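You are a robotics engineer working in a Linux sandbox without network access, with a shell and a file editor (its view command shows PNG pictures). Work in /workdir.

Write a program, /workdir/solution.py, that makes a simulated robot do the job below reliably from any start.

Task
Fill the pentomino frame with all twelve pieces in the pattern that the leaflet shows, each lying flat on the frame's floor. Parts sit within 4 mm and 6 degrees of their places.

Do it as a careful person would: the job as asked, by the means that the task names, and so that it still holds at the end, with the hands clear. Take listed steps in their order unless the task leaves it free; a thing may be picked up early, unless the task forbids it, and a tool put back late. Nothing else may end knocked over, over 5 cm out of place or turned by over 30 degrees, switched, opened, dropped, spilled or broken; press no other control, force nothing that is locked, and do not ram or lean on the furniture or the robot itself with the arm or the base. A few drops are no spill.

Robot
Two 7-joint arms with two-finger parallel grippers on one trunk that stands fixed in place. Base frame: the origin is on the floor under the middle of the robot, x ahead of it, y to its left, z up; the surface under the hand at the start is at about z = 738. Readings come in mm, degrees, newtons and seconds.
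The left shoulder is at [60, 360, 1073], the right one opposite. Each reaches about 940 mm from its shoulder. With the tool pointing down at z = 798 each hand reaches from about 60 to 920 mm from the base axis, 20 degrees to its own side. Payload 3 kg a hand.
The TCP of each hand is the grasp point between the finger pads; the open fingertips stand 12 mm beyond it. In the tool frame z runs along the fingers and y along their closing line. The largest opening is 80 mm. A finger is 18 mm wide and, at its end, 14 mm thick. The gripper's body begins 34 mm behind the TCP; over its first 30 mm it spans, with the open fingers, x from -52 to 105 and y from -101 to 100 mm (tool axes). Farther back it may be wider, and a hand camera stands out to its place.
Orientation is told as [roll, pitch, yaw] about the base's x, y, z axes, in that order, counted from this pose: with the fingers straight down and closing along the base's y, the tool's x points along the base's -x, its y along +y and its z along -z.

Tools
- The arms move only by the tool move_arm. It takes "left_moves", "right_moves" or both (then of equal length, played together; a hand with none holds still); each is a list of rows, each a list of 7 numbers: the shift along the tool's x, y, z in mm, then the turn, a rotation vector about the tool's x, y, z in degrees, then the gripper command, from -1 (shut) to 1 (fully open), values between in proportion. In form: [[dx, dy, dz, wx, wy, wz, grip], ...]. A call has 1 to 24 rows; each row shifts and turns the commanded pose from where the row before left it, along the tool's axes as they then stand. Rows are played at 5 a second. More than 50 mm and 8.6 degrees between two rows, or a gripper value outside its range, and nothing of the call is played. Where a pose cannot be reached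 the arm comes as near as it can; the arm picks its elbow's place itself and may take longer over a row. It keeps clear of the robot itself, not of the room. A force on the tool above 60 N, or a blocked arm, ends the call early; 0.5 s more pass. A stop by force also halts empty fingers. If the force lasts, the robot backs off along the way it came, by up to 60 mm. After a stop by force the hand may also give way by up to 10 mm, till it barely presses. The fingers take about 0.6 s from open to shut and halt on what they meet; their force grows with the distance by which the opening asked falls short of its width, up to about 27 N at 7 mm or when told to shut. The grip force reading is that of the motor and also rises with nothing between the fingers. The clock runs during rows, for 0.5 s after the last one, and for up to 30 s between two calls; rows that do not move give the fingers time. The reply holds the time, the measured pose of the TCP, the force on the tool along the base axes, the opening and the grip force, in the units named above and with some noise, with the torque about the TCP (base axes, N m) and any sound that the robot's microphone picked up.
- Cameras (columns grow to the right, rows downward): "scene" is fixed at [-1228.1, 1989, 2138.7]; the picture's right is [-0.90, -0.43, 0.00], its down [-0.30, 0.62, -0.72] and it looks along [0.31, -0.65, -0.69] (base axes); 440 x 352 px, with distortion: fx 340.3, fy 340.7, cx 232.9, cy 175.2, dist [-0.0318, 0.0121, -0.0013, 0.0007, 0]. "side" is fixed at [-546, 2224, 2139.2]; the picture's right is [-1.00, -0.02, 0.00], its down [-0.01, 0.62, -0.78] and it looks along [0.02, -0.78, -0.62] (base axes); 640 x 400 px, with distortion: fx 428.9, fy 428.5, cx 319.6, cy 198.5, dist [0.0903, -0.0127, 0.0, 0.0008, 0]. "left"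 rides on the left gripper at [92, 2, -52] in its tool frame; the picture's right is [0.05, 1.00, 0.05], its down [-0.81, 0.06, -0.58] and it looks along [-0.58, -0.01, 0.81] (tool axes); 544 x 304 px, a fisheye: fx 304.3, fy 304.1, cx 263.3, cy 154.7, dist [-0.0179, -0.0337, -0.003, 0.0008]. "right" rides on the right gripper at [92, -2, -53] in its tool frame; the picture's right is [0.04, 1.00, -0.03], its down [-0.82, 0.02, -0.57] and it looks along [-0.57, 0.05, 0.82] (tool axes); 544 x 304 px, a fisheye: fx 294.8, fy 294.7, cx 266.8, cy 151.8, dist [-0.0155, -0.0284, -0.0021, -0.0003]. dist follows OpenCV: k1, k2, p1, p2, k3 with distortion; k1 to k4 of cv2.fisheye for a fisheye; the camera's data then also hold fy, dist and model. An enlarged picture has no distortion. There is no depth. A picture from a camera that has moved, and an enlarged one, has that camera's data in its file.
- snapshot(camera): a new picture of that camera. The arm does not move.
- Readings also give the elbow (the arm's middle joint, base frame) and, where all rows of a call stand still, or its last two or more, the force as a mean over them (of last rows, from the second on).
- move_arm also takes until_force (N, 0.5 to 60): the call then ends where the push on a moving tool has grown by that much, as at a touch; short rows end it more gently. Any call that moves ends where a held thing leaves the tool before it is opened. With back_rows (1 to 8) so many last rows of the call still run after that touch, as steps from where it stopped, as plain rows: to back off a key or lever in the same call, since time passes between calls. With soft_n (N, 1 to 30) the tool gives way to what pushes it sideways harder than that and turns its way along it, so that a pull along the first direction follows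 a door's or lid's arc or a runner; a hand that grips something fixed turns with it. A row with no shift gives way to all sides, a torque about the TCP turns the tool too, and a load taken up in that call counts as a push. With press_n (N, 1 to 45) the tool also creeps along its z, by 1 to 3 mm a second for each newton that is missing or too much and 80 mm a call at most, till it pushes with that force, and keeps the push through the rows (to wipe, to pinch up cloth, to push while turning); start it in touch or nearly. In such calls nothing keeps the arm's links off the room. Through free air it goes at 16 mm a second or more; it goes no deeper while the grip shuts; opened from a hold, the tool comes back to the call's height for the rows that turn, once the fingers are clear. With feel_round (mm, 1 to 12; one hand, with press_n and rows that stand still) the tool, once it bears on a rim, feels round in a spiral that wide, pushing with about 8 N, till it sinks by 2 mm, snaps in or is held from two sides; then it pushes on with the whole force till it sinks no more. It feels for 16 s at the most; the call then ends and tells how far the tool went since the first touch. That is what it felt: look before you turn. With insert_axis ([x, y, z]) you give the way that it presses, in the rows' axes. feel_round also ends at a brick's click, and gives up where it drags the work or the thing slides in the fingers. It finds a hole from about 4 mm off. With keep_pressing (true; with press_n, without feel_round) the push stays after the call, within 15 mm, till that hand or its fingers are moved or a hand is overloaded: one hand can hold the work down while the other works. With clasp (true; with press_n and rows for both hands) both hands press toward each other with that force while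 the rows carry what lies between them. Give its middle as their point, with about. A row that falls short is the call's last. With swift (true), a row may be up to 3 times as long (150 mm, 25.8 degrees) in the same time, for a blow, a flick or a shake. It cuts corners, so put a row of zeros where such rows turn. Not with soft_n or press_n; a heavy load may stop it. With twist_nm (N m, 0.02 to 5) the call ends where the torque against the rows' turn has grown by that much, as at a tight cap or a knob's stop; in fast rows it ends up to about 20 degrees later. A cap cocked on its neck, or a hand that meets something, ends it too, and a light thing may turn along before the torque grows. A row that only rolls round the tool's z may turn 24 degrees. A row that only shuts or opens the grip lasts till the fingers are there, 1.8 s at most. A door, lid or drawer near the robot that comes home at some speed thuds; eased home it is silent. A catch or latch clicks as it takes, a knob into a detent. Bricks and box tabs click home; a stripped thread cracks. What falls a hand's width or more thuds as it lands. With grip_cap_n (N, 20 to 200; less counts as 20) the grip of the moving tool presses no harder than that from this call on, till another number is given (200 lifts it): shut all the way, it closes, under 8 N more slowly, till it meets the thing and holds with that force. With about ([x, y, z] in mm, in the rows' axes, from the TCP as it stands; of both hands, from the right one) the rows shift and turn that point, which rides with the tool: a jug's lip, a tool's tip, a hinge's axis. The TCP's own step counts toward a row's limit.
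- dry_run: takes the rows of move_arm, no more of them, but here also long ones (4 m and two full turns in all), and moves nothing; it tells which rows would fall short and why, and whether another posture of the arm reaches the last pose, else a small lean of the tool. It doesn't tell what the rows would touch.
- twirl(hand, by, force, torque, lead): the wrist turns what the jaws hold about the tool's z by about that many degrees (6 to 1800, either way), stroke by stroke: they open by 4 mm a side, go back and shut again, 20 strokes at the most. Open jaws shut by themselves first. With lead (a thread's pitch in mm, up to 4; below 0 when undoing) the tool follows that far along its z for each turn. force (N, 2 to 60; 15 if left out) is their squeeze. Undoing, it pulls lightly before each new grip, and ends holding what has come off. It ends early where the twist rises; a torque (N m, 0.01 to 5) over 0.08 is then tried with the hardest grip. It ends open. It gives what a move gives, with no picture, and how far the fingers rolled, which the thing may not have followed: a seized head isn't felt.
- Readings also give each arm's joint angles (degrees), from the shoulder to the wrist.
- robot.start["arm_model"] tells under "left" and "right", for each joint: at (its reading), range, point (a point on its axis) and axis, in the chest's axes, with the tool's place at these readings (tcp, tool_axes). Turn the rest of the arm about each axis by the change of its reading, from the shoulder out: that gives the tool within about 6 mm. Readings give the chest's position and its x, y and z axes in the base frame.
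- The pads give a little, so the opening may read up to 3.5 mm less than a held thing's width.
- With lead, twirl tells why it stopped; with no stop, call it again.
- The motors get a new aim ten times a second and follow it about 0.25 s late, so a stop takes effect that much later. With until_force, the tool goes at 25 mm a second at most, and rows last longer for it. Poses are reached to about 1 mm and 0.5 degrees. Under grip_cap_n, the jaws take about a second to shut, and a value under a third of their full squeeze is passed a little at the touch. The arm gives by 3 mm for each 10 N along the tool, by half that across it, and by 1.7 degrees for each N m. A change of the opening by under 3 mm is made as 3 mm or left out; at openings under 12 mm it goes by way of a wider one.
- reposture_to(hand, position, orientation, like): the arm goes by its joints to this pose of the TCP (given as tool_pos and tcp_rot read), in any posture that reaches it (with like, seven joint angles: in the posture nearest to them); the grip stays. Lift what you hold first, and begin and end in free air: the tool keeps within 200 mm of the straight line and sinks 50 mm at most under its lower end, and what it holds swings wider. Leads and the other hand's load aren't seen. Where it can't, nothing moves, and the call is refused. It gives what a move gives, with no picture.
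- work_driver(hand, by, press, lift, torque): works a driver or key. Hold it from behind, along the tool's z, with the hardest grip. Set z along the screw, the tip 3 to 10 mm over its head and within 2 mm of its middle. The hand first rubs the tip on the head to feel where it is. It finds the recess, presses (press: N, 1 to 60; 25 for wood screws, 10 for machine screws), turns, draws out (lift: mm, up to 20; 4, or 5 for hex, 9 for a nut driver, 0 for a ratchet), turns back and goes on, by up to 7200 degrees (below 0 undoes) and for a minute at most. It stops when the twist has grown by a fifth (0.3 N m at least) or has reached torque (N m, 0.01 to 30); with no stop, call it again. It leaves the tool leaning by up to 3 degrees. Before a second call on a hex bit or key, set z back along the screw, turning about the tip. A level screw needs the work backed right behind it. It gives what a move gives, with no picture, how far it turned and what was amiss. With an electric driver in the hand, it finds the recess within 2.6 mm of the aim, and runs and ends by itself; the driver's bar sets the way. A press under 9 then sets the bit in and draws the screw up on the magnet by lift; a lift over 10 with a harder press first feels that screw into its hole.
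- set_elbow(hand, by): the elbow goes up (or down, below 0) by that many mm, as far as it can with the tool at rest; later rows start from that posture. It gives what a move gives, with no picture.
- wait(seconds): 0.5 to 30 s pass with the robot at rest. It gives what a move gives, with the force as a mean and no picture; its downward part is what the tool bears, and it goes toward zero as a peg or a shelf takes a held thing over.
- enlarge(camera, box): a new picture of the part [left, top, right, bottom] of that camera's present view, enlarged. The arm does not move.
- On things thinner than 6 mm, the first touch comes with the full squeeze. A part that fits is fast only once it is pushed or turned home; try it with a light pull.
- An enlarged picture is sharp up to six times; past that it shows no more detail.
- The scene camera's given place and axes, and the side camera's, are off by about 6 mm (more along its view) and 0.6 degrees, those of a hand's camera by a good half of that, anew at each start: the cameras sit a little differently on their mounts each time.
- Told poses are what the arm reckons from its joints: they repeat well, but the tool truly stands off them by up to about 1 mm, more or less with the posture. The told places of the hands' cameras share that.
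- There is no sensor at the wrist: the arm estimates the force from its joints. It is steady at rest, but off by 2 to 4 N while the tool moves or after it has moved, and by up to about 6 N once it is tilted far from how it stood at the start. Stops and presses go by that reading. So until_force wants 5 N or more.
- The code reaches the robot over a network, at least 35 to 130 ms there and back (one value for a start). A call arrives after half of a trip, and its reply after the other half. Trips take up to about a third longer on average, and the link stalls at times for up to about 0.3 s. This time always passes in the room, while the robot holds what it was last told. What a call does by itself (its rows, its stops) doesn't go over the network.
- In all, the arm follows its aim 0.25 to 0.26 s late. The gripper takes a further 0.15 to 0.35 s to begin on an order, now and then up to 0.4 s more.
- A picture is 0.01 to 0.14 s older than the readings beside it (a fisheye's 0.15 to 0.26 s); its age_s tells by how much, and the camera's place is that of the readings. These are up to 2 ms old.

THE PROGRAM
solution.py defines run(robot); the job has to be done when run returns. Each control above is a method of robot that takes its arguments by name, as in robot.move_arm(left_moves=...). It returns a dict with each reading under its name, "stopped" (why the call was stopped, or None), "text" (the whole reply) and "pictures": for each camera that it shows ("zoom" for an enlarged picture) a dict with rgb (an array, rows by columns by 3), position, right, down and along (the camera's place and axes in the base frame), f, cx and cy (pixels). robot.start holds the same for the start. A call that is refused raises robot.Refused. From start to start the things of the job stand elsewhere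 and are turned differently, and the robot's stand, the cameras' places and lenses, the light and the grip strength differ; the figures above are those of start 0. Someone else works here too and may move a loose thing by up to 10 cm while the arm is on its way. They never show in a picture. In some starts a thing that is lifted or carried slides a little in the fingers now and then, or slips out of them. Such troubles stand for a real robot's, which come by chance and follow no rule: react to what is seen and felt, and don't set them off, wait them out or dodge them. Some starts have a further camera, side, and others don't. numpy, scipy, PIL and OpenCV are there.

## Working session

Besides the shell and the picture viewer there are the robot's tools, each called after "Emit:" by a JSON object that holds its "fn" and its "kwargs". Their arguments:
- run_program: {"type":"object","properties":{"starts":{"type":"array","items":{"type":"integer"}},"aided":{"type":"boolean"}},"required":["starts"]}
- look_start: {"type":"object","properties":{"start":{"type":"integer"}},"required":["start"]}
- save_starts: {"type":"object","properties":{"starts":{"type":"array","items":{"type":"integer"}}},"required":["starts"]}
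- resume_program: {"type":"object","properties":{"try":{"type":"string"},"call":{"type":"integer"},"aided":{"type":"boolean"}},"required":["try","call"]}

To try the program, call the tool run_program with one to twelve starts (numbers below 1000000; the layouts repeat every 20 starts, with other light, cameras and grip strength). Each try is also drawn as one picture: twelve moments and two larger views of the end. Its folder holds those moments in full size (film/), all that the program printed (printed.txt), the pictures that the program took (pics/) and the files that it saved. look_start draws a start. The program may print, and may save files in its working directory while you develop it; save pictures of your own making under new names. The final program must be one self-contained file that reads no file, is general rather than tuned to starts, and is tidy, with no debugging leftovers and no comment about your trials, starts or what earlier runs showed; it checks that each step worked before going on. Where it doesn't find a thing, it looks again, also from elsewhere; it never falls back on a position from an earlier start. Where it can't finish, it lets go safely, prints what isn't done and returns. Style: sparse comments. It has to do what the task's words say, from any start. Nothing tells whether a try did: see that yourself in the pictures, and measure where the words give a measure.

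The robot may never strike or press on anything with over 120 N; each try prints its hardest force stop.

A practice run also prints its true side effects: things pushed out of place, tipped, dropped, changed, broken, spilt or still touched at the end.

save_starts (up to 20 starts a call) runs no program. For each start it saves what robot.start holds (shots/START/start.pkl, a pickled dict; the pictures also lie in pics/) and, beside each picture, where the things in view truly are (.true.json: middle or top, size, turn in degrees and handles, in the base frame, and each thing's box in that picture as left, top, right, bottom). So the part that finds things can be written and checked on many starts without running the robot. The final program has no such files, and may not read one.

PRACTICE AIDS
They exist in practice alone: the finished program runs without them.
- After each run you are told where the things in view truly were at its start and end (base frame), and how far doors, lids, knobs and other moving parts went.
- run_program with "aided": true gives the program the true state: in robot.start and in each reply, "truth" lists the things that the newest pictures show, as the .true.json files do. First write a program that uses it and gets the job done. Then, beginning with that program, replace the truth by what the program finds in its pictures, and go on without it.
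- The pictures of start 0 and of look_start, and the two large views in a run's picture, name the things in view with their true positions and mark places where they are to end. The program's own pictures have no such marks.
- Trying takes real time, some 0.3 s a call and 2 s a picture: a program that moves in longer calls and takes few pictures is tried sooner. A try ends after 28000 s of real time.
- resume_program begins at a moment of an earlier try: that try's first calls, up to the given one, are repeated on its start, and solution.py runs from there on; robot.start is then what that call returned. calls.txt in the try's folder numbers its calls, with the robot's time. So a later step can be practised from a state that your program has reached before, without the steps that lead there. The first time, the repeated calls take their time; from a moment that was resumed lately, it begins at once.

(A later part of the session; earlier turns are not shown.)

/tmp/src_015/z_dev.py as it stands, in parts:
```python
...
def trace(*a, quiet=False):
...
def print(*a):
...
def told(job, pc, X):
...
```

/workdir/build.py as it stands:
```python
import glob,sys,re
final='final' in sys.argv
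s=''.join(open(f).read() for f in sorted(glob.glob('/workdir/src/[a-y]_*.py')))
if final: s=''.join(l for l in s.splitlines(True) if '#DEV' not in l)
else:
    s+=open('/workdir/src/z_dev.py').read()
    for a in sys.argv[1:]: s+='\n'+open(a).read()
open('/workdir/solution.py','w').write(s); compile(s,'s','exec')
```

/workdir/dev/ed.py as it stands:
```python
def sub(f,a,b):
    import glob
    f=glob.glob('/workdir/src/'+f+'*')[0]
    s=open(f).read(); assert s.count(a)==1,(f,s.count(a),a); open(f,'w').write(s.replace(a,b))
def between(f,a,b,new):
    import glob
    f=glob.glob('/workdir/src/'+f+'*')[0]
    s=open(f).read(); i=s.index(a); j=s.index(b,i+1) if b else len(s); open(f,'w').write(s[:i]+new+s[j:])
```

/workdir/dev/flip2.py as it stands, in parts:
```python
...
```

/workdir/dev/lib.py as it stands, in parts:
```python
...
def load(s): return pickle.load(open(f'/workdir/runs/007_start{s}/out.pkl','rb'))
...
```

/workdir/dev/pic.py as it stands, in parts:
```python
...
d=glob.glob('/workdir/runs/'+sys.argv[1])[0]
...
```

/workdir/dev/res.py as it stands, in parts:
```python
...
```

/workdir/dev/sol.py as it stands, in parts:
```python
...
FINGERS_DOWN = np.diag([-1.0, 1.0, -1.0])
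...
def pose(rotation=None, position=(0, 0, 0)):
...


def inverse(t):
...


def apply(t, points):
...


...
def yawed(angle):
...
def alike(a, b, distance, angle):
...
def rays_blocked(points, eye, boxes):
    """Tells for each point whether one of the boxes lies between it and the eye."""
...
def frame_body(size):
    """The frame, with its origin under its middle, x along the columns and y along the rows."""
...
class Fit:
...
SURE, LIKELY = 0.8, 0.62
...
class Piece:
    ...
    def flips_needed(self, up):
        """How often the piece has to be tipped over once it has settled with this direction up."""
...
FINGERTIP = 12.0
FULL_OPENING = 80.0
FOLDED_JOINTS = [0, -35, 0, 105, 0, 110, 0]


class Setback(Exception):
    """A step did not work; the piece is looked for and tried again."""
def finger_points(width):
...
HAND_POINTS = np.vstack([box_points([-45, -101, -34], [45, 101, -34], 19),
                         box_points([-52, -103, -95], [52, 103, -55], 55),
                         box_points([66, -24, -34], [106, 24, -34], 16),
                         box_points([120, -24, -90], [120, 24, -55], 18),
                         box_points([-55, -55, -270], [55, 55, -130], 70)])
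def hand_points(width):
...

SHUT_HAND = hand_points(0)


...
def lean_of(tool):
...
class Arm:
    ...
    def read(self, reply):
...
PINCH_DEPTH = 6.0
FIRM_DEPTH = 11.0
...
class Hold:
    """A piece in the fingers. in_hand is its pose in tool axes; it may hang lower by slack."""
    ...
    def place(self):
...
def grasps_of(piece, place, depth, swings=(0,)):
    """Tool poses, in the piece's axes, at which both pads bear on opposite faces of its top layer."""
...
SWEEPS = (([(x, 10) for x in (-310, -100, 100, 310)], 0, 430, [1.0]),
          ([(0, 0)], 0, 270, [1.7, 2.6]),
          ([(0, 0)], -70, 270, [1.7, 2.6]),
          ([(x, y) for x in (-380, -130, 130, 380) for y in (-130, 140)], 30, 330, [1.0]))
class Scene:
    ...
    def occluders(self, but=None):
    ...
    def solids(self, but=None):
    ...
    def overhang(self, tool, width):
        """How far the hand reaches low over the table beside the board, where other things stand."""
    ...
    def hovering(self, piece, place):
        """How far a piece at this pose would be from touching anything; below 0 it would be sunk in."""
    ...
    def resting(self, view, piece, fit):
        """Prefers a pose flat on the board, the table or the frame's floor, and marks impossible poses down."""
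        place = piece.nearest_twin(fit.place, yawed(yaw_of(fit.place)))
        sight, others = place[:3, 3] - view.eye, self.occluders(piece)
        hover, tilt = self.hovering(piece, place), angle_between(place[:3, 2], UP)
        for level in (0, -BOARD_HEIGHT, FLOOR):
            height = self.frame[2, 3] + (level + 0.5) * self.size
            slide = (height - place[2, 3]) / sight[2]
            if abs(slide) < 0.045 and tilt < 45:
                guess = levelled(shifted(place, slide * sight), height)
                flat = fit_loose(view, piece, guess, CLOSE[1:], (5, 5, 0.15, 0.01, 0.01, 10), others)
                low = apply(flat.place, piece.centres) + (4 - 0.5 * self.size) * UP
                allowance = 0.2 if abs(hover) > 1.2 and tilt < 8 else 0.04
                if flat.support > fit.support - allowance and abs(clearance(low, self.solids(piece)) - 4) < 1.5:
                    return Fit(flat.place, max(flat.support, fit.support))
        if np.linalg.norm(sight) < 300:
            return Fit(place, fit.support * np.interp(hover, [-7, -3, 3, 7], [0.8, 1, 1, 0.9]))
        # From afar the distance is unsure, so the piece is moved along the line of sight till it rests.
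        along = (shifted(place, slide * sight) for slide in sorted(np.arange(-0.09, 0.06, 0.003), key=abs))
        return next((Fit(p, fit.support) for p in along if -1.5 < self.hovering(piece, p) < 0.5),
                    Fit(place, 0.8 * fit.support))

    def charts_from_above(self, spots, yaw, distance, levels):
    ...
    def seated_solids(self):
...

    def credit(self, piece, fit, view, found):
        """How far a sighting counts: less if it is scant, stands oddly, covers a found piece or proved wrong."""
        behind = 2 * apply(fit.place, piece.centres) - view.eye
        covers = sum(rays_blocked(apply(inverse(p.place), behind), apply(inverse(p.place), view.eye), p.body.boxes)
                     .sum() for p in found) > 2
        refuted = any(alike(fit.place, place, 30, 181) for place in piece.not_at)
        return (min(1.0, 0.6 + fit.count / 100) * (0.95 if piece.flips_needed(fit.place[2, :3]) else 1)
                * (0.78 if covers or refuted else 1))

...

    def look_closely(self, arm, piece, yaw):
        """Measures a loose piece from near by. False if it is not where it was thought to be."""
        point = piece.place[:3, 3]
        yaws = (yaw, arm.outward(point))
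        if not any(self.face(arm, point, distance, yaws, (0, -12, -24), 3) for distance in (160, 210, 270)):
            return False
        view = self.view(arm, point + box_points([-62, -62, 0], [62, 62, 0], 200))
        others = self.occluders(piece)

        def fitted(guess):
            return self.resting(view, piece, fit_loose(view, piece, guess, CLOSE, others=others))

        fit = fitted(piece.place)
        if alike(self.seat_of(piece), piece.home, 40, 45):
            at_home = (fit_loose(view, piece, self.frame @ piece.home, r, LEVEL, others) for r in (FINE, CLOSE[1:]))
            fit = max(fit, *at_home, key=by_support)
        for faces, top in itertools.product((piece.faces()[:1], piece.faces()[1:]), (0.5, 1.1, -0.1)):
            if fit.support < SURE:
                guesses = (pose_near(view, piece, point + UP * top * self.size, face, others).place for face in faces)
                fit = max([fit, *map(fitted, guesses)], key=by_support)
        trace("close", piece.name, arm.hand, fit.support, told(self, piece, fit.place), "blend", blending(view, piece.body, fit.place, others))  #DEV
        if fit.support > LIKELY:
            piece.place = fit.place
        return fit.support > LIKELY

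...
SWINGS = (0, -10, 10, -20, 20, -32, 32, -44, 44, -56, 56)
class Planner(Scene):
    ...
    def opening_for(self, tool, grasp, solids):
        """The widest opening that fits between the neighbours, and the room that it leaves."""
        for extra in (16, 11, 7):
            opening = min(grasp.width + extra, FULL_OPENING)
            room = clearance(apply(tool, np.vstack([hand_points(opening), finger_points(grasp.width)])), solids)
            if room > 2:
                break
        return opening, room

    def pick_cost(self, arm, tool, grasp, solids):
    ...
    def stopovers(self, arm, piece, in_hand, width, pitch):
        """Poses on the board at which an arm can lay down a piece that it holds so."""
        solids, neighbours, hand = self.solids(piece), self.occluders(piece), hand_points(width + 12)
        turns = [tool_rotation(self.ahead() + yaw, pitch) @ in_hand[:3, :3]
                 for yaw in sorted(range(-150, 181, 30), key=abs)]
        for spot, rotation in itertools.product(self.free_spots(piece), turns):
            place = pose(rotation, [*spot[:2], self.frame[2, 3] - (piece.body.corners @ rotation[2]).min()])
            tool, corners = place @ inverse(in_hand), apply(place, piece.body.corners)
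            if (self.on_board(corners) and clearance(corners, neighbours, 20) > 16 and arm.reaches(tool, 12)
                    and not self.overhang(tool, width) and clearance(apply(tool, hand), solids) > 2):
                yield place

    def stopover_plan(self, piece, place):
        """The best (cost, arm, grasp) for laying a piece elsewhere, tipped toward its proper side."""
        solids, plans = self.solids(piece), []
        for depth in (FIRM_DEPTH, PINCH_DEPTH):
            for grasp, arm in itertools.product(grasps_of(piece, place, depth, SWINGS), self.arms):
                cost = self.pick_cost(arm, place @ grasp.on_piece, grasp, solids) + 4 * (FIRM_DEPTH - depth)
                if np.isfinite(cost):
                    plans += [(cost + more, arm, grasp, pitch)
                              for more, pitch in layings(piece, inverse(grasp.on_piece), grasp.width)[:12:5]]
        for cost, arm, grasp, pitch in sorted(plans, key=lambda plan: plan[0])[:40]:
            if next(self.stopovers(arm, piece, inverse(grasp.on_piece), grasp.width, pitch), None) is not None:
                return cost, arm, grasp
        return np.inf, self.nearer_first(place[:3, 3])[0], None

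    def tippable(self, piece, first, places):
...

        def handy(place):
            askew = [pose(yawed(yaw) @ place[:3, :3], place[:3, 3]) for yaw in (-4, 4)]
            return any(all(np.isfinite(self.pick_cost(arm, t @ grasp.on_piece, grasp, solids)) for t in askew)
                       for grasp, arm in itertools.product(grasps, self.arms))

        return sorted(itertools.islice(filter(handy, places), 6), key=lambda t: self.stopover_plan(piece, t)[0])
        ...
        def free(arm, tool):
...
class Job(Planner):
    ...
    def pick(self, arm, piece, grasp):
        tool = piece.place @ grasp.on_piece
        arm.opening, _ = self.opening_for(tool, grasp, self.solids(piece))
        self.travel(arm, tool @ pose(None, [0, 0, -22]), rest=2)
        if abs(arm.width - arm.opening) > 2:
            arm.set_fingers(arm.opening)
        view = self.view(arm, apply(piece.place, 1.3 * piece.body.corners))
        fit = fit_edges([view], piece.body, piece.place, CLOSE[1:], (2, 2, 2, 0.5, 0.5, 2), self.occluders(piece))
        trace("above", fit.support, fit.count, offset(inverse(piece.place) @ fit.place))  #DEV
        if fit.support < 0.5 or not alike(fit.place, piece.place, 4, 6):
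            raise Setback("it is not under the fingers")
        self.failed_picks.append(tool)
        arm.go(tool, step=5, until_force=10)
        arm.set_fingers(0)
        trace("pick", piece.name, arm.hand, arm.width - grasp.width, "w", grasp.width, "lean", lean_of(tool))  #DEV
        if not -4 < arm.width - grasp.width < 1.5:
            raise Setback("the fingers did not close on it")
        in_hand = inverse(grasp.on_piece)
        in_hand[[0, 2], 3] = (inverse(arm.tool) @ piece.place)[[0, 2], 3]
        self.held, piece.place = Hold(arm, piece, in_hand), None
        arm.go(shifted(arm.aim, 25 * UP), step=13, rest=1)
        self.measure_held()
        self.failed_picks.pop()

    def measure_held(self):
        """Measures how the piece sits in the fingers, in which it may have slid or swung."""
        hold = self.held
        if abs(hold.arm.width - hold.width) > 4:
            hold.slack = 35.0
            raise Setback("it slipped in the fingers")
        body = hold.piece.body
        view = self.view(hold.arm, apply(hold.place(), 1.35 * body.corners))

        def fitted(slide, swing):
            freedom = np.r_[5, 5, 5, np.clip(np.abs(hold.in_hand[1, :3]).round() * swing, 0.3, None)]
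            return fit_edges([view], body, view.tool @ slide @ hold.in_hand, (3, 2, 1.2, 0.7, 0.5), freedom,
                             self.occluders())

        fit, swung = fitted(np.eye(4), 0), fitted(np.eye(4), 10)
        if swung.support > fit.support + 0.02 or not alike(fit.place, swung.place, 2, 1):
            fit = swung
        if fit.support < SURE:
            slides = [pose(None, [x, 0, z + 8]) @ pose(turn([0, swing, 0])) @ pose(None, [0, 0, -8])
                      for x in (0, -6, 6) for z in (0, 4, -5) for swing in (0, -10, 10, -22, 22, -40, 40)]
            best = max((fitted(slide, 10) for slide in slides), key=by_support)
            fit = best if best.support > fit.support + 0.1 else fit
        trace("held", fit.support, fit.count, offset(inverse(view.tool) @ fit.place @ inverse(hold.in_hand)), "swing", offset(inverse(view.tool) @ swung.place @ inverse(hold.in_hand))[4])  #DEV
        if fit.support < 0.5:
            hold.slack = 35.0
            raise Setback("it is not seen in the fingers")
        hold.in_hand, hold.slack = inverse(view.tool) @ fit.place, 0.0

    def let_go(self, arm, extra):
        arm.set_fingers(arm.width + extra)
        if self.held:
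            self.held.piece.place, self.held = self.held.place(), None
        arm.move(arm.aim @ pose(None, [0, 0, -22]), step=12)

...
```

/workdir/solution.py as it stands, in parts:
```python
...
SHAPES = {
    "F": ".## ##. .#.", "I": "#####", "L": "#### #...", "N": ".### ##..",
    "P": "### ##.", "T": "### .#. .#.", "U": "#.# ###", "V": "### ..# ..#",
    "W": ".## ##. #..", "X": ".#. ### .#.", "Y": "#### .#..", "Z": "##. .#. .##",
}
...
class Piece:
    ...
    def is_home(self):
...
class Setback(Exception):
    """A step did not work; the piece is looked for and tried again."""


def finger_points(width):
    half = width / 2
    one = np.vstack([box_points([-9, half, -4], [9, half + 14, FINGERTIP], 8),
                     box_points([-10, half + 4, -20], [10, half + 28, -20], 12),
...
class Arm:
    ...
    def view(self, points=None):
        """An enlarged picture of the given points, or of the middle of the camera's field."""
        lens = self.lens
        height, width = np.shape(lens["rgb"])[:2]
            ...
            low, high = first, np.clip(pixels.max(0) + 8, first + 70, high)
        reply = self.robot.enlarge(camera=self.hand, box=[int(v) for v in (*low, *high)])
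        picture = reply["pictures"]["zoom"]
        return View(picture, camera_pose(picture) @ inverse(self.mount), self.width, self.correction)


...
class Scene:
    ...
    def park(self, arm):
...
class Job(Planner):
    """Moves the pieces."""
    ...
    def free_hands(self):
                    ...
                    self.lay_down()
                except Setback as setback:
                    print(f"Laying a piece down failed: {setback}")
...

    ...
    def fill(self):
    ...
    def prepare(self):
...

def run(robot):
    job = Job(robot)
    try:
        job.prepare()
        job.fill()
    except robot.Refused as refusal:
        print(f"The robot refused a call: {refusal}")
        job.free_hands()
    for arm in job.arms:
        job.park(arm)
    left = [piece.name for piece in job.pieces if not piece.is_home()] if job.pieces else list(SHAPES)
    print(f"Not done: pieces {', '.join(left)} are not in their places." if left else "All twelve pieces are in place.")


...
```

```bash
cd /workdir/dev && python3 res.py 017 '!! (?!All)|CRASH|Error|limit|SPOILT' | sed 's/the commanded pose is now the measured one//' | cut -c1-120; awk '$1>=300 && $1<=640' ../runs/017_start7015/log.txt | grep -v " found [^N]\|elbow" | grep -i " N \|N:\| lay \| held " | cut -c1-130 | head -50
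```

```text
== 017_start7000 774 end: real 1264 cpu 169 sim 1252 
   99 SPOILT N (518 236 765) yaw 66 tilt 165
   164 SPOILT L (596 253 771) yaw -114 tilt 164
   170 !! Piece spoil it is not where it was seen
   222 SPOILT Z (559 -156 768) yaw -54 tilt 164
   774 !! left: [] tries [3, 4, 1, 1, 1, 1, 3, 1, 1, 2, 1, 2]
== 017_start7004 686 end: real 1125 cpu 139 sim 1065 
   72 !! Piece spoil stopped in row 5 (left hand): the force on the tool changed by as much as was asked; the commanded 
   104 !! Piece spoil stopped in row 5 (left hand): the force on the tool changed by as much as was asked; the commanded
   143 SPOILT N (665 149 759) yaw 173 tilt 0
   179 SPOILT L (623 46 762) yaw -97 tilt 174
   272 SPOILT Z (570 -323 765) yaw -127 tilt 1
   686 !! left: [] tries [3, 1, 1, 1, 1, 1, 1, 1, 1, 1, 1, 2]
== 017_start7011 787 end: real 1214 cpu 145 sim 1233 
   103 SPOILT N (582 -299 773) yaw -4 tilt 174
   159 SPOILT P (610 93 771) yaw -124 tilt 174
   229 SPOILT Z (636 185 773) yaw 86 tilt 173
   276 !! Piece N: stopped in row 5 (right hand): the force on the tool changed by as much as was asked; the commanded p
   787 !! left: [] tries [1, 4, 2, 1, 1, 1, 3, 3, 1, 1, 1, 2]
== 017_start7013 747 end: real 1162 cpu 136 sim 1169 
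   103 SPOILT N (555 218 768) yaw -55 tilt 174
   150 SPOILT F (561 334 768) yaw 64 tilt 176
   208 SPOILT Z (598 -132 769) yaw 125 tilt 174
   747 !! left: [] tries [1, 4, 1, 1, 3, 1, 3, 1, 1, 1, 2, 1]
== 017_start7015 899 end: real 1757 cpu 406 sim 1668 
   101 SPOILT N (579 155 768) yaw -178 tilt 164
   143 SPOILT F (648 -288 759) yaw -29 tilt 174
   187 SPOILT Y (598 249 774) yaw 2 tilt 150
   310 !! Piece N: it is not under the fingers
   352 !! Piece N: it is not under the fingers
   390 !! Piece N: stopped in row 6 (left hand): the force on the tool changed by as much as was asked; the commanded po
   899 !! left: [] tries [2, 8, 1, 1, 3, 1, 1, 1, 1, 1, 2, 3]
== 017_start7018 761 end: real 1400 cpu 263 sim 1355 
   78 !! Piece spoil stopped in row 9 (right hand): the held thing left the tool; 
   143 SPOILT N (519 153 759) yaw -26 tilt 174
   161 !! Piece spoil stopped in row 1 (left hand): the held thing left the tool; 
   194 SPOILT L (510 292 767) yaw 140 tilt 146
   251 SPOILT P (708 -134 764) yaw 124 tilt 172
   761 !! left: [] tries [2, 3, 1, 1, 2, 2, 1, 3, 1, 1, 1, 1]
307 close N right 0.68 (737 -157 809) yaw -171 tilt 84 blend 0.00
310 !! Piece N: it is not under the fingers
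322 found N 0.89 (741 -140 781) yaw -149 tilt 40
349 close N right 0.68 (734 -158 809) yaw 173 tilt 85 blend 0.00
352 !! Piece N: it is not under the fingers
365 found N 0.75 (744 -143 774) yaw -134 tilt 32
365 found N 0.95 (577 154 764) yaw -176 tilt 163
371 close N left 0.97 (578 152 757) yaw -173 tilt 180 blend 0.00
376 pick N left -0.85 w 37.45 lean 0.27
378 held 0.97 70.00 [-0.23 0.19 -1.08 -0.08 -0.04 -0.14] swing -0.05
378 lay (731 262 757) yaw 2 tilt 180 lean 0.00
386 close N left 0.99 (731 262 757) yaw 2 tilt 179 blend 0.00
390 !! Piece N: stopped in row 6 (left hand): the force on the tool changed by as much as was asked; the commanded pose now lies o
400 found N 0.94 (731 264 757) yaw 1 tilt 179
406 close N left 0.99 (731 262 757) yaw 2 tilt 180 blend 0.00
411 pick N left -0.85 w 37.45 lean 0.22
413 held 0.99 67.00 [-0.08 0.18 -0.99 -0.02 0.27 0.15] swing 0.33
413 lay (789 262 758) yaw -28 tilt 180 lean 0.00
419 close N left 0.98 (789 262 757) yaw -28 tilt 180 blend 0.00
428 pick N left -0.85 w 37.45 lean 32.26
430 held 1.00 36.00 [-0.25 0.17 -1.31 -0.03 -0.00 -0.07] swing -0.02
430 lay (564 137 767) yaw 2 tilt 94 lean 54.00
442 close N left 0.95 (563 137 766) yaw 2 tilt 90 blend 0.00
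447 pick N left -0.85 w 37.45 lean 10.31
449 held 0.98 67.00 [-0.26 0.19 -1.35 -0.33 0.16 0.00] swing 0.45
449 lay (564 155 765) yaw 2 tilt 26 lean 54.00
463 close N right 0.97 (564 152 757) yaw 1 tilt 0 blend 0.00
468 pick N right -1.05 w 37.45 lean 0.00
470 held 0.98 60.00 [-0.72 -0.01 -1.02 -0.25 0.01 0.13] swing -0.00
473 held 0.97 59.25 [0.37 0.01 -0.27 0.05 -0.02 -0.03] swing -0.05
480 held 0.98 60.75 [0.02 -0.00 -0.03 0.11 0.03 0.04] swing 0.04
499 held 0.99 67.25 [-0.28 0.08 -1.28 -0.14 -0.31 -0.09] swing -0.39
501 held 0.98 67.25 [0.16 -0.01 -0.01 -0.08 0.13 0.07] swing 0.18
508 held 0.99 40.75 [0.19 -0.04 -0.14 -0.03 0.20 -0.05] swing 0.24
528 held 0.96 78.00 [-0.10 0.02 -1.27 -0.10 0.23 -0.04] swing 0.40
530 held 0.97 78.00 [-0.01 -0.03 0.03 0.00 0.03 0.03] swing 0.06
541 held 0.97 78.00 [0.17 0.01 -0.19 0.04 0.06 -0.01] swing 0.09
563 held 0.98 72.50 [-0.99 0.01 -1.40 0.11 0.04 -0.13] swing 0.12
563 lay (734 103 776) yaw 97 tilt 92 lean 44.00
584 held 0.98 79.50 [0.23 0.20 -0.88 0.01 -0.07 -0.06] swing -0.24
584 lay (561 180 758) yaw -88 tilt 2 lean 44.00
606 held 0.96 80.50 [-0.10 0.17 -0.80 0.02 0.25 0.09] swing 0.45
608 held 0.96 80.50 [0.01 0.02 -0.06 0.06 0.09 0.02] swing 0.19
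615 held 0.97 65.50 [0.13 0.02 0.00 -0.15 -0.08 -0.03] swing -0.17
635 held 0.94 71.75 [-0.75 0.00 -0.71 -0.06 0.09 -0.17] swing 0.30
637 held 0.93 71.75 [0.14 0.01 -0.09 -0.08 -0.02 -0.10] swing -0.05
```

```bash
cd /workdir/dev && cat > t7.py <<'E'
from lib import *
import re
for run,n in (('017_start7004',72),('017_start7004',104),('017_start7011',276),('017_start7015',390),('016_start6016',135)):
    st,C=pickle.load(open(f'../runs/{run}/rec.pkl','rb'))
    l=[x for x in open(f'../runs/{run}/log.txt') if ' size ' in x][0]; fz=float(re.findall(r'-?[\d.]+',l)[4])
    name,k,r=C[n-1]; h=[a for a in k if 'moves' in a][0][:-6]
    T=pose(Rotation.from_euler('xyz',r[h+'_tcp_rot'],degrees=True).as_matrix()@FINGERS_DOWN,r[h+'_tool_pos'])
    prev=[c[2] for c in C[:n-1] if h+'_tool_pos' in c[2]][-1]
    P=hand_points(r[h+'_width']); z=apply(T,P)[:,2]-fz
    print(run,n,h,'lean %.0f'%lean_of(T),'up in tool',T[2,:3],'went %.1f of %.1f'%(np.linalg.norm(T[:3,3]-prev[h+'_tool_pos']),sum(np.linalg.norm(x[:3]) for x in k[h+'_moves'])),'lowest',P[z.argmin()],'%.1f'%z.min(),'F',r[h+'_force'],prev[h+'_force'],'M',r[h+'_torque'],prev[h+'_torque'], 'body %.1f'%(apply(T,HAND_POINTS)[:,2].min()-fz))
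E
python3 t7.py; cat s1.py ds.py; grep -h " pick " ../runs/01[3567]_*/log.txt | awk '$NF>25{print int($NF+0.5)}' | sort -n | uniq -c | tr '\n' ';'
```

```text
017_start7004 72 left lean 30 up in tool [-0.49  0.   -0.87] went 10.6 of 20.0 lowest [106. -24. -34.] 26.0 F [-1.6, -1.5, 2.8] [0.9, -1.1, 0.9] M [0.29, -0.41, -0.02] [0.18, -0.15, -0.05] body 26.0
017_start7004 104 left lean 30 up in tool [-0.5  -0.   -0.87] went 9.9 of 20.0 lowest [106. -24. -34.] 25.7 F [-0.6, -1.6, 1.8] [0.9, -1.1, 0.0] M [0.4, -0.14, 0.05] [0.2, 0.0, 0.02] body 25.7
017_start7011 276 right lean 55 up in tool [ 0.82 -0.01 -0.57] went 14.7 of 22.0 lowest [-45. 101. -34.] 9.6 F [-2.5, -2.8, 0.7] [-2.3, -2.1, 5.4] M [0.41, -0.02, -0.43] [0.46, 0.05, -0.4] body 9.6
017_start7015 390 left lean 31 up in tool [-0.52  0.01 -0.86] went 16.6 of 24.2 lowest [106. -24. -34.] 18.6 F [0.8, 0.2, -0.9] [0.4, -0.3, -0.5] M [-0.07, -0.05, -0.11] [-0.12, -0.09, -0.05] body 18.6
016_start6016 135 left lean 43 up in tool [ 0.69 -0.   -0.73] went 16.4 of 21.9 lowest [-9.  31.4 12. ] 7.4 F [-0.9, 1.6, 2.1] [-1.9, 0.8, -0.6] M [-0.24, -0.06, -0.18] [0.02, -0.12, -0.38] body 15.9
from ds import *
for path in RUNS:
    if sys.argv[1:] and not any(a in path for a in sys.argv[1:]): continue
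    job,D=load_ds(path); it=iter(D['sweeps']); used=[0]
    def charts(*a):
        used[0]+=1
        return [Chart(mk(v),pl,h-1e-6,2.5) for v,pl,h in next(it)]
    job.charts_from_above=charts
    log={}
    def tr(*a,quiet=False):
        if a[0]=='found': log.setdefault(a[1],[]).append(round(float(a[2]),2))
    sol.trace=tr
    t=time.process_time(); job.survey()
    out=[]
    for p in job.pieces:
        e=err(D,p,p.place)
        if not e<9 or len(log[p.name])>1:
            tt=truth_of(D,p.name); out.append('  %s err %.0f %s true uvz %s'%(p.name,e,log[p.name],np.round(apply(inverse(job.frame),tt['centre'])) if tt else None))
    print(path.split('/')[-2],'sweeps',used[0],'cpu %.0f'%(time.process_time()-t),'min sup %.2f'%min(max(v) for v in log.values())); print('\n'.join(out),flush=True) if out else None
from lib import *
sol.trace=lambda *a,quiet=False:None
sol.offset=lambda t:np.r_[t[:3,3],turn_of(t)]
sol.told=lambda *a:None
RUNS=sorted(glob.glob('/workdir/runs/01[23]_start*/survey.pkl'))
def mk(d):
    v=View.__new__(View); v.__dict__.update(d); v.rgb=v.rgb.astype(np.float32); return v
class R:
    class Refused(Exception): pass
def load_ds(path):
    D=pickle.load(open(path,'rb')); r=R(); r.start=D['start']; job=Job(r); job.adopt({},D['frame'],D['size']); job.leaflet=D['leaflet']
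    job.pieces=[Piece(n,c,t+[4.5,.08,.12],D['size']) for n,c,t in D['pieces']]
    return job,D
NAME={v:k for k,v in COL.items()}
def truth_of(D,name): return D['T'].get(NAME[name]+' pentomino')
def mid(pc,X):
    c=np.array(pc.cells,float); return apply(X,np.r_[(c.min(0)+c.max(0))/2-c.mean(0),0]*pc.size)
def err(D,pc,X):
    t=truth_of(D,pc.name)
    return np.nan if t is None or X is None else np.linalg.norm(mid(pc,X)-t['centre'])
      2 26;      1 27;      3 29;      1 30;     41 32;      2 33;      4 43;     13 44;      1 45;      1 46;      8 56;      1 57;
```

```bash
cd /workdir/dev && cat pic.py && cat > t8.py <<'E'
from lib import *
import re
for run,n in (('017_start7004',72),('017_start7004',104),('017_start7011',276),('017_start7015',390),('016_start6016',135)):
    st,C=pickle.load(open(f'../runs/{run}/rec.pkl','rb'))
    L=open(f'../runs/{run}/log.txt').read().splitlines()
    v=list(map(float,re.findall(r'-?[\d.]+',[x for x in L if ' size ' in x][0]))); F=pose(yawed(v[5]),v[2:5])
    name,k,r=C[n-1]; h=[a for a in k if 'moves' in a][0][:-6]
    T=pose(Rotation.from_euler('xyz',r[h+'_tcp_rot'],degrees=True).as_matrix()@FINGERS_DOWN,r[h+'_tool_pos'])
    X=inverse(F)@T
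    print(run,n,'tcp',X[:3,3],'x',X[:3,0],'back',-X[:3,2],'cam',apply(X,[106,0,-34]),r[h+'_joint angles'],r[h+'_elbow'],[x for x in L if ' plan ' in x][0], r[h+'_width'])
E
python3 t8.py; python3 pic.py 017_start7004 71 103 && cp o.png o1.png && python3 pic.py 017_start7015 386 389
```

```text
import sys,cv2,numpy as np,glob,os
d=glob.glob('/workdir/runs/'+sys.argv[1])[0]
calls=[int(l.split()[0]) for l in open(d+'/calls.txt') if 'enlarge' in l]
files=sorted(glob.glob(d+'/pics/*_zoom.png'),key=lambda f:int(os.path.basename(f).split('_')[0]))
M=dict(zip(calls,files))
ims=[]
for n in map(int,sys.argv[2:]):
    while n not in M: n-=1
    im=cv2.imread(M[n])[::-1,::-1].copy()
    s=420/max(im.shape[:2]); im=cv2.resize(im,None,fx=s,fy=s,interpolation=cv2.INTER_AREA)
    o=np.zeros((420,420,3),np.uint8); o[:im.shape[0],:im.shape[1]]=im[:420,:420]
    cv2.putText(o,str(n),(5,20),0,.6,(0,255,255),2); ims.append(o)
c=min(3,len(ims))
while len(ims)%c: ims.append(ims[0]*0)
cv2.imwrite('/workdir/dev/o.png',np.vstack([np.hstack(ims[i:i+c]) for i in range(0,len(ims),c)]))
print(len(calls),len(files))
017_start7004 72 tcp [-352.6    15.76   48.83] x [-0.75  0.43 -0.49] back [-0.43  0.24  0.87] cam [-447.06   70.06   26.03] [-1.4, 50.4, 12.0, 84.4, 18.5, 62.2, -130.5] [355.0, 350.1, 1211.9] 36 plan [232.41 51.81 -9.83] True 1.00 53.0
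017_start7004 104 tcp [-352.74   72.09   49.43] x [-0.75  0.43 -0.5 ] back [-0.44  0.25  0.87] cam [-447.09  126.17   25.69] [-6.6, 64.7, 23.5, 61.6, 4.9, 71.6, -122.2] [380.0, 364.1, 1140.1] 36 plan [232.41 51.81 -9.83] True 1.00 53.0
017_start7011 276 tcp [190.55 -70.55  27.86] x [ 0.57 -0.    0.82] back [-0.82 -0.01  0.57] cam [222.94 -71.09 134.36] [40.9, 40.5, -17.7, 113.4, -39.6, 65.0, -31.9] [277.0, -205.1, 1261.9] 36 plan [151.50 47.50 0.00] True 1.00 54.6
017_start7015 390 tcp [-331.44  102.28   44.58] x [-0.86 -0.   -0.52] back [-0.52 -0.02  0.86] cam [-439.76  101.73   18.94] [-15.7, 44.4, 18.7, 101.5, 29.7, 38.8, -114.0] [334.0, 409.0, 1243.8] 36 plan [199.50 50.63 -9.45] True 1.00 53.6
016_start6016 135 tcp [-287.96   -7.64   22.46] x [-0.71 -0.18  0.69] back [0.67 0.17 0.73] cam [-340.07  -20.44  119.99] [32.7, 47.4, -20.0, 100.8, -26.2, 59.6, -42.7] [315.0, 229.9, 1230.1] 36 plan [181.50 46.00 0.00] True 1.00 34.8
168 168
224 224
```

View /workdir/dev/o1.png

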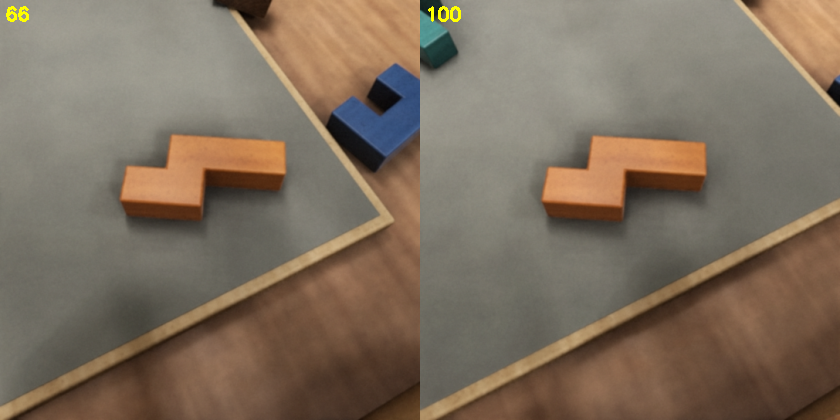

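View /workdir/dev/o.png

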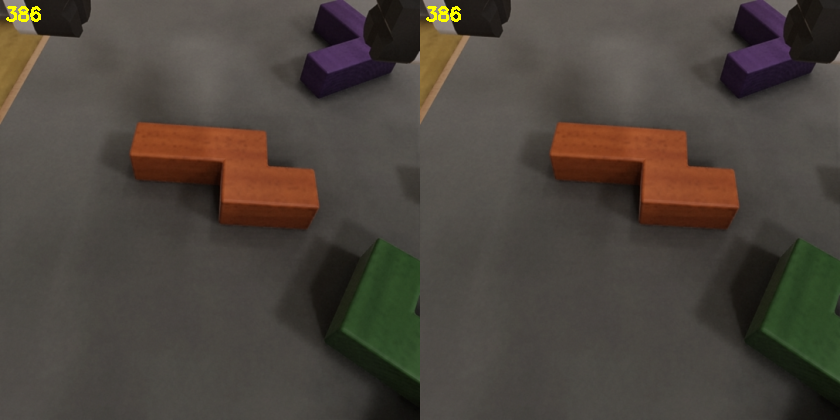

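```bash
cd /workdir/dev && export OMP_NUM_THREADS=1 && python3 - <<'E'
from ed import *
sub('g','FULL_OPENING = 80.0\n','FULL_OPENING = 80.0\nAPPROACH = 22.0\n')
sub('g','''SHUT_HAND = hand_points(0)
''','''def swept_hand(width):
    return np.vstack([hand_points(width) - [0, 0, back] for back in (0, APPROACH / 2, APPROACH)])


SHUT_HAND = hand_points(0)
''')
sub('j','np.vstack([hand_points(opening), finger_points(grasp.width)])','np.vstack([swept_hand(opening), finger_points(grasp.width)])')
sub('j','self.occluders(piece), hand_points(width + 12)','self.occluders(piece), swept_hand(width + 12)')
sub('k','tool @ pose(None, [0, 0, -22]), rest=2','tool @ pose(None, [0, 0, -APPROACH]), rest=2')
sub('k','arm.aim @ pose(None, [0, 0, -22])','arm.aim @ pose(None, [0, 0, -APPROACH])')
sub('j','''        solids, plans = self.solids(piece), []
        for depth in (FIRM_DEPTH, PINCH_DEPTH):
            for grasp, arm in itertools.product(grasps_of(piece, place, depth, SWINGS), self.arms):
                cost = self.pick_cost(arm, place @ grasp.on_piece, grasp, solids) + 4 * (FIRM_DEPTH - depth)
                if np.isfinite(cost):
''','''        solids, flips, plans = self.solids(piece), piece.flips_needed(place[2, :3]), []
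        for depth in (FIRM_DEPTH, PINCH_DEPTH):
            for grasp, arm in itertools.product(grasps_of(piece, place, depth, SWINGS), self.arms):
                tool = place @ grasp.on_piece
                cost = self.pick_cost(arm, tool, grasp, solids) + 4 * (FIRM_DEPTH - depth)
                if np.isfinite(cost):
                    cost += 5 * flips * self.overhang(tool, grasp.width)
''')
sub('j','''        def handy(place):
            askew = [pose(yawed(yaw) @ place[:3, :3], place[:3, 3]) for yaw in (-4, 4)]
            return any(all(np.isfinite(self.pick_cost(arm, t @ grasp.on_piece, grasp, solids)) for t in askew)
                       for grasp, arm in itertools.product(grasps, self.arms))
''','''        def free(arm, tool, grasp):
            return np.isfinite(self.pick_cost(arm, tool, grasp, solids)) and not self.overhang(tool, grasp.width)

        def handy(place):
            askew = [pose(yawed(yaw) @ place[:3, :3], place[:3, 3]) for yaw in (-4, 4)]
            return any(all(free(arm, t @ grasp.on_piece, grasp) for t in askew)
                       for grasp, arm in itertools.product(grasps, self.arms))
''')
between('i','    def credit(self, piece, fit, view, found):','    def look_closely','''    def credit(self, piece, fit, view, rivals):
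        """How far a sighting counts: less if it is scant, stands oddly, covers a rival or proved wrong."""
        behind = 2 * apply(fit.place, piece.centres) - view.eye
        covers = sum(rays_blocked(apply(inverse(p.place), behind), apply(inverse(p.place), view.eye), p.body.boxes)
                     .sum() for p in rivals) > 2
        refuted = any(np.linalg.norm((fit.place - place)[:2, 3]) < 30 for place in piece.not_at)
        return (min(1.0, 0.6 + fit.count / 100) * (0.95 if piece.flips_needed(fit.place[2, :3]) else 1)
                * (0.78 if covers or refuted else 1))

    def survey(self):
        """Finds every piece that is not yet seated, looking again from elsewhere for doubtful ones."""
        loose, best = [piece for piece in self.pieces if piece.seat is None], {}
        for piece in loose:
            piece.last_place, piece.place = piece.last_place if piece.place is None else piece.place, None
        hiding = [(self.frame, self.frame_body.boxes[1:]), *self.seated_solids()]

        def worth(piece, fit, view):
            rivals = [p for p in best if p is not piece and best[p][0].support > max(SURE, fit.support - 0.04)]
            return fit.support * self.credit(piece, fit, view, rivals)

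        def score(piece):
            return max(LIKELY, worth(piece, *best[piece])) if piece in best else LIKELY

        for sweep in SWEEPS:
            charts = self.charts_from_above(*sweep) if any(score(piece) <= SURE for piece in loose) else []
            for sightings, piece in itertools.product((proper_sightings, odd_sightings), loose):
                if not charts or score(piece) > SURE:
                    continue
                for fit, view in sightings(charts, piece, hiding):
                    if worth(piece, fit, view) > score(piece):
                        fit = self.resting(view, piece, fit)
                        if worth(piece, fit, view) > score(piece):
                            best[piece], piece.place = (fit, view), fit.place
                    if score(piece) > SURE + 0.08:
                        break
                trace("found", piece.name, score(piece), told(self, piece, piece.place))  #DEV
        self.stale = False

''')
sub('i','return Fit(flat.place, max(flat.support, fit.support))','return Fit(flat.place, max(flat.support, fit.support), fit.count)')
sub('i','[0.8, 1, 1, 0.9]))','[0.8, 1, 1, 0.9]), fit.count)')
sub('i','''        return next((Fit(p, fit.support) for p in along if -1.5 < self.hovering(piece, p) < 0.5),
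                    Fit(place, 0.8 * fit.support))''','''        return next((Fit(p, fit.support, fit.count) for p in along if -1.5 < self.hovering(piece, p) < 0.5),
                    Fit(place, 0.8 * fit.support, fit.count))''')
sub('k','''        if fit.support < 0.5 or not alike(fit.place, piece.place, 4, 6):
            raise Setback("it is not under the fingers")
''','''        if fit.support < 0.5:
            piece.not_at.append(piece.place)
            raise Setback("it is not under the fingers")
        if not alike(fit.place, piece.place, 4, 6):
            raise Setback("it does not lie as it was measured")
''')
E
grep -n " above " ../runs/017_start7015/log.txt | awk '$3<0.8'; (timeout 560 python3 s1.py 012_start200 > a.txt 2>&1 &) ; timeout 560 python3 s1.py 012_start201 013 > b.txt 2>&1; sleep 60; cat a.txt b.txt
```

```text
143:310 above 0.41 85.00 [-0.77 -0.26 -1.87 0.06 0.02 0.90]
165:352 above 0.34 84.00 [-1.32 -0.67 -0.18 -0.08 -0.11 0.47]
012_start2000 sweeps 1 cpu 4 min sup 0.88
012_start2001 sweeps 1 cpu 3 min sup 0.88
012_start2002 sweeps 4 cpu 35 min sup 0.88
  F err 5 [0.79, 0.79, 0.79, 0.79, 0.92] true uvz [414.  46.   6.]
  W err 12 [0.99] true uvz [ 203. -111.   -3.]
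  Y err 10 [0.96] true uvz [277.   6.  10.]
012_start2003 sweeps 1 cpu 4 min sup 0.91
012_start2006 sweeps 1 cpu 3 min sup 0.92
  X err 11 [0.93] true uvz [205.  54.  10.]
  W err 10 [0.99] true uvz [ 219. -119.    4.]
012_start2007 sweeps 1 cpu 4 min sup 0.89
012_start2008 sweeps 1 cpu 3 min sup 0.89
012_start2009 sweeps 1 cpu 5 min sup 0.87
  Y err 10 [0.87] true uvz [-194.   84.    9.]
012_start2010 sweeps 1 cpu 3 min sup 0.92
012_start2014 sweeps 1 cpu 5 min sup 0.87
  F err 11 [0.87] true uvz [349. 115.   9.]
012_start2016 sweeps 1 cpu 5 min sup 0.83
012_start2019 sweeps 1 cpu 4 min sup 0.89
  X err 11 [0.9] true uvz [371. 136.   9.]
```

```bash
cd /workdir/dev && export OMP_NUM_THREADS=1 && python3 - <<'E'
from ed import *
sub('k','''        self.held, piece.place = Hold(arm, piece, in_hand), None
''','''        self.held, piece.place, piece.not_at = Hold(arm, piece, in_hand), None, []
''')
E
(timeout 570 sh -c 'python3 flip2.py 1 N 19 10 2 4 7 12 13 18 15 11; python3 plan.py $(seq 0 19)' > a.txt 2>&1 &); timeout 570 sh -c 'python3 flip2.py 3 FLPYZ 1 5 9; python3 sim.py far 6 30' > b.txt 2>&1; cat a.txt b.txt | cut -c1-150
```

```text
19 N 18.7 ok stop(0>0,res0,f2) stop(32>54,res4,f1) stop(20>54,res16,f0) 22s
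10 N 19.6 ok stop(0>0,res0,f2) stop(32>54,res4,f1) stop(32>52,res6,f0) 18s
2 N 19.1 ok stop(0>0,res0,f2) stop(32>54,res4,f1) stop(20>54,res16,f0) 21s
4 N 18.9 ok stop(10>10,res0,f2) stop(0>0,res0,f2) stop(32>54,res4,f1) stop(32>52,res6,f0) 26s
7 N 19.6 ok stop(0>0,res0,f2) stop(0>0,res0,f2) stop(32>54,res4,f1) stop(20>54,res16,f0) 23s
12 N 19.7 ok stop(0>0,res0,f2) stop(32>54,res4,f1) stop(32>52,res6,f0) 16s
13 N 19.0 ok stop(0>0,res0,f2) stop(32>54,res4,f1) stop(32>52,res6,f0) 19s
18 N 18.7 ok stop(0>0,res0,f2) stop(32>54,res4,f1) stop(20>54,res16,f0) 19s
15 N 18.9 ok stop(0>0,res0,f2) stop(32>54,res4,f1) stop(20>54,res16,f0) 19s
11 N 19.4 ok stop(0>0,res0,f2) stop(32>54,res4,f1) stop(20>54,res16,f0) 20s
0 FAIL L(u-164 v211 t0 d734 drag [-37.    64.09   0.  ] lean0) W(u411 v-59 t17 d515 lean7) Y(u-395 v2 t0 d499 lean44) 4s
1 1s
2 N(u-188 v177 t0 d806 lean10) F(u414 v47 t18 d577 lean4) FAIL I(u-27 v227 t0 d862 drag [-37.   -64.09   0.  ] lean36) 9s
3 P(u-279 v155 t0 d793 lean10) W(u-141 v167 t0 d807 lean10) 2s
4 FAIL Z(u-142 v197 t0 d861 drag [-37.    64.09   0.  ] lean36) Y(u328 v-107 t16 d450 lean18) 5s
5 1s
6 L(u-393 v42 t0 d640 lean0) 2s
7 1s
8 N(u-382 v-25 t0 d519 lean32) 1s
9 V(u-134 v167 t0 d827 lean10) W(u-391 v138 t0 d770 lean20) 2s
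10 1s
11 U(u-51 v196 t0 d846 lean32) Z(u-211 v186 t0 d829 lean20) Y(u271 v-120 t12 d451 lean2) 2s
12 X(u-233 v204 t0 d856 lean32) I(u-41 v154 t0 d809 lean20) 2s
13 FAIL I(u-53 v212 t0 d808 drag [-71.48  19.15   0.  ] lean15) 2s
14 Z(u-159 v174 t0 d837 lean20) 1s
15 L(u-156 v198 t0 d792 lean20) F(u410 v119 t20 d701 lean19) I(u-46 v175 t0 d815 lean10) 3s
16 T(u200 v210 t0 d803 lean20) V(u-3 v188 t0 d840 lean20) 2s
17 F(u411 v56 t21 d574 lean28) Z(u-184 v181 t0 d845 lean20) I(u-77 v158 t0 d828 lean20) 2s
18 L(u-390 v160 t0 d653 lean32) F(u404 v119 t19 d672 lean14) T(u-164 v192 t0 d735 lean0) 3s
19 U(u-326 v-105 t26 d500 lean6) X(u370 v137 t0 d705 lean44) W(u386 v-57 t0 d511 lean44) 2s
1 F 19.1 ok stop(0>0,res0,f2) stop(44>44,res2,f1) stop(56>28,res6,f0) 20s
5 F 18.9 ok stop(0>0,res0,f2) stop(32>54,res4,f1) stop(44>30,res16,f0) 14s
9 F 19.6 ok stop(0>0,res0,f2) stop(44>46,res0,f1) stop(32>54,res4,f0) 17s
1 L 19.1 ok stop(0>0,res0,f2) stop(44>44,res2,f1) stop(20>54,res16,f0) 18s
5 L 18.9 ok stop(32>54,res4,f1) stop(44>44,res2,f0) 10s
9 L 19.6 ok stop(32>54,res4,f1) stop(32>54,res4,f0) 7s
1 P 19.1 ok stop(0>0,res0,f2) stop(56>32,res2,f1) stop(56>28,res6,f0) 18s
5 P 18.9 ok stop(0>0,res0,f2) stop(32>54,res4,f1) stop(32>54,res4,f0) 19s
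9 P 19.6 ok stop(0>0,res0,f2) stop(56>34,res0,f1) stop(44>44,res2,f0) 22s
1 Y 19.1 ok stop(0>0,res0,f2) stop(44>44,res2,f1) stop(56>28,res6,f0) 15s
5 Y 18.9 ok stop(44>44,res2,f1) stop(32>54,res4,f0) 8s
9 Y 19.6 ok stop(44>46,res0,f1) stop(56>28,res6,f0) 9s
1 Z 19.1 ok stop(0>0,res0,f2) stop(44>44,res2,f1) stop(20>54,res16,f0) 20s
5 Z 18.9 ok stop(0>0,res0,f2) stop(32>54,res4,f1) stop(32>54,res4,f0) 20s
9 Z 19.6 ok stop(0>0,res0,f2) stop(44>46,res0,f1) stop(20>54,res16,f0) 23s
30 of 30
```

```bash
cd /workdir/dev && python3 - <<'E'
from ed import *
sub('g','''    """A step did not work; the piece is looked for and tried again."""
''','''    """A step did not work; the piece is looked for and tried again."""


# A fit that degenerates counts as a setback too.
TROUBLE = (Setback, ValueError, cv2.error)
''')
sub('g','''        reply = self.robot.enlarge(camera=self.hand, box=[int(v) for v in (*low, *high)])
        picture = reply["pictures"]["zoom"]
''','''        try:
            picture = self.robot.enlarge(camera=self.hand, box=[int(v) for v in (*low, *high)])["pictures"]["zoom"]
        except self.robot.Refused as refusal:
            raise Setback(f"the picture was refused ({refusal})") from refusal
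''')
import glob
f=glob.glob('/workdir/src/k*')[0]; s=open(f).read(); assert s.count('except Setback as')==3
open(f,'w').write(s.replace('except Setback as','except TROUBLE as'))
between('k','def run(robot):',None,'''def run(robot):
    job = Job(robot)
    job.prepare()
    job.fill()
    for arm in job.arms:
        job.park(arm)
    missing = sorted(set(SHAPES) - {piece.name for piece in job.pieces if piece.is_home()})
    if missing:
        print(f"Not done: pieces {', '.join(missing)} are not in their places.")
    else:
        print("All twelve pieces are in place.")
''')
E
cd .. && python3 build.py final && wc solution.py && awk 'length>120{print FNR": "length}' solution.py; grep -n "trace\|truth\|open(\|DEV\|pickle\|told(" solution.py; python3 - <<'E'
import ast,re,builtins,symtable
s=open('/workdir/solution.py').read(); t=ast.parse(s)
g={}; exec(s,g)
def walk(tab):
    for sy in tab.get_symbols():
        if sy.is_global() and sy.is_referenced() and sy.get_name() not in g and not hasattr(builtins,sy.get_name()): print('undefined',tab.get_name(),sy.get_name())
    for c in tab.get_children(): walk(c)
walk(symtable.symtable(s,'s','exec'))
for f in ast.walk(t):
    if isinstance(f,ast.FunctionDef):
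        st={n.id for n in ast.walk(f) if isinstance(n,ast.Name) and isinstance(n.ctx,ast.Store)}|{a.arg for a in f.args.args}
        ld={n.id for n in ast.walk(f) if isinstance(n,ast.Name) and isinstance(n.ctx,ast.Load)}
        if st-ld-{'_','self'}: print('unused',f.name,st-ld)
names=[n.name for n in ast.walk(t) if isinstance(n,(ast.FunctionDef,ast.ClassDef))]+[k for k in g if k.isupper()]
print([n for n in names if len(re.findall(r'\b'+n+r'\b',s))<2], '\n\n\n\n' in s)
E
cp solution.py /tmp/final_018.py; cp -r src /tmp/src_018
```

```text
  1998  12010 100108 solution.py
620:        return max((place @ s for s in self.symmetries), key=lambda t: np.trace(rotation.T @ t[:3, :3]))
undefined top pitch
undefined top x
undefined top y
[] True
```

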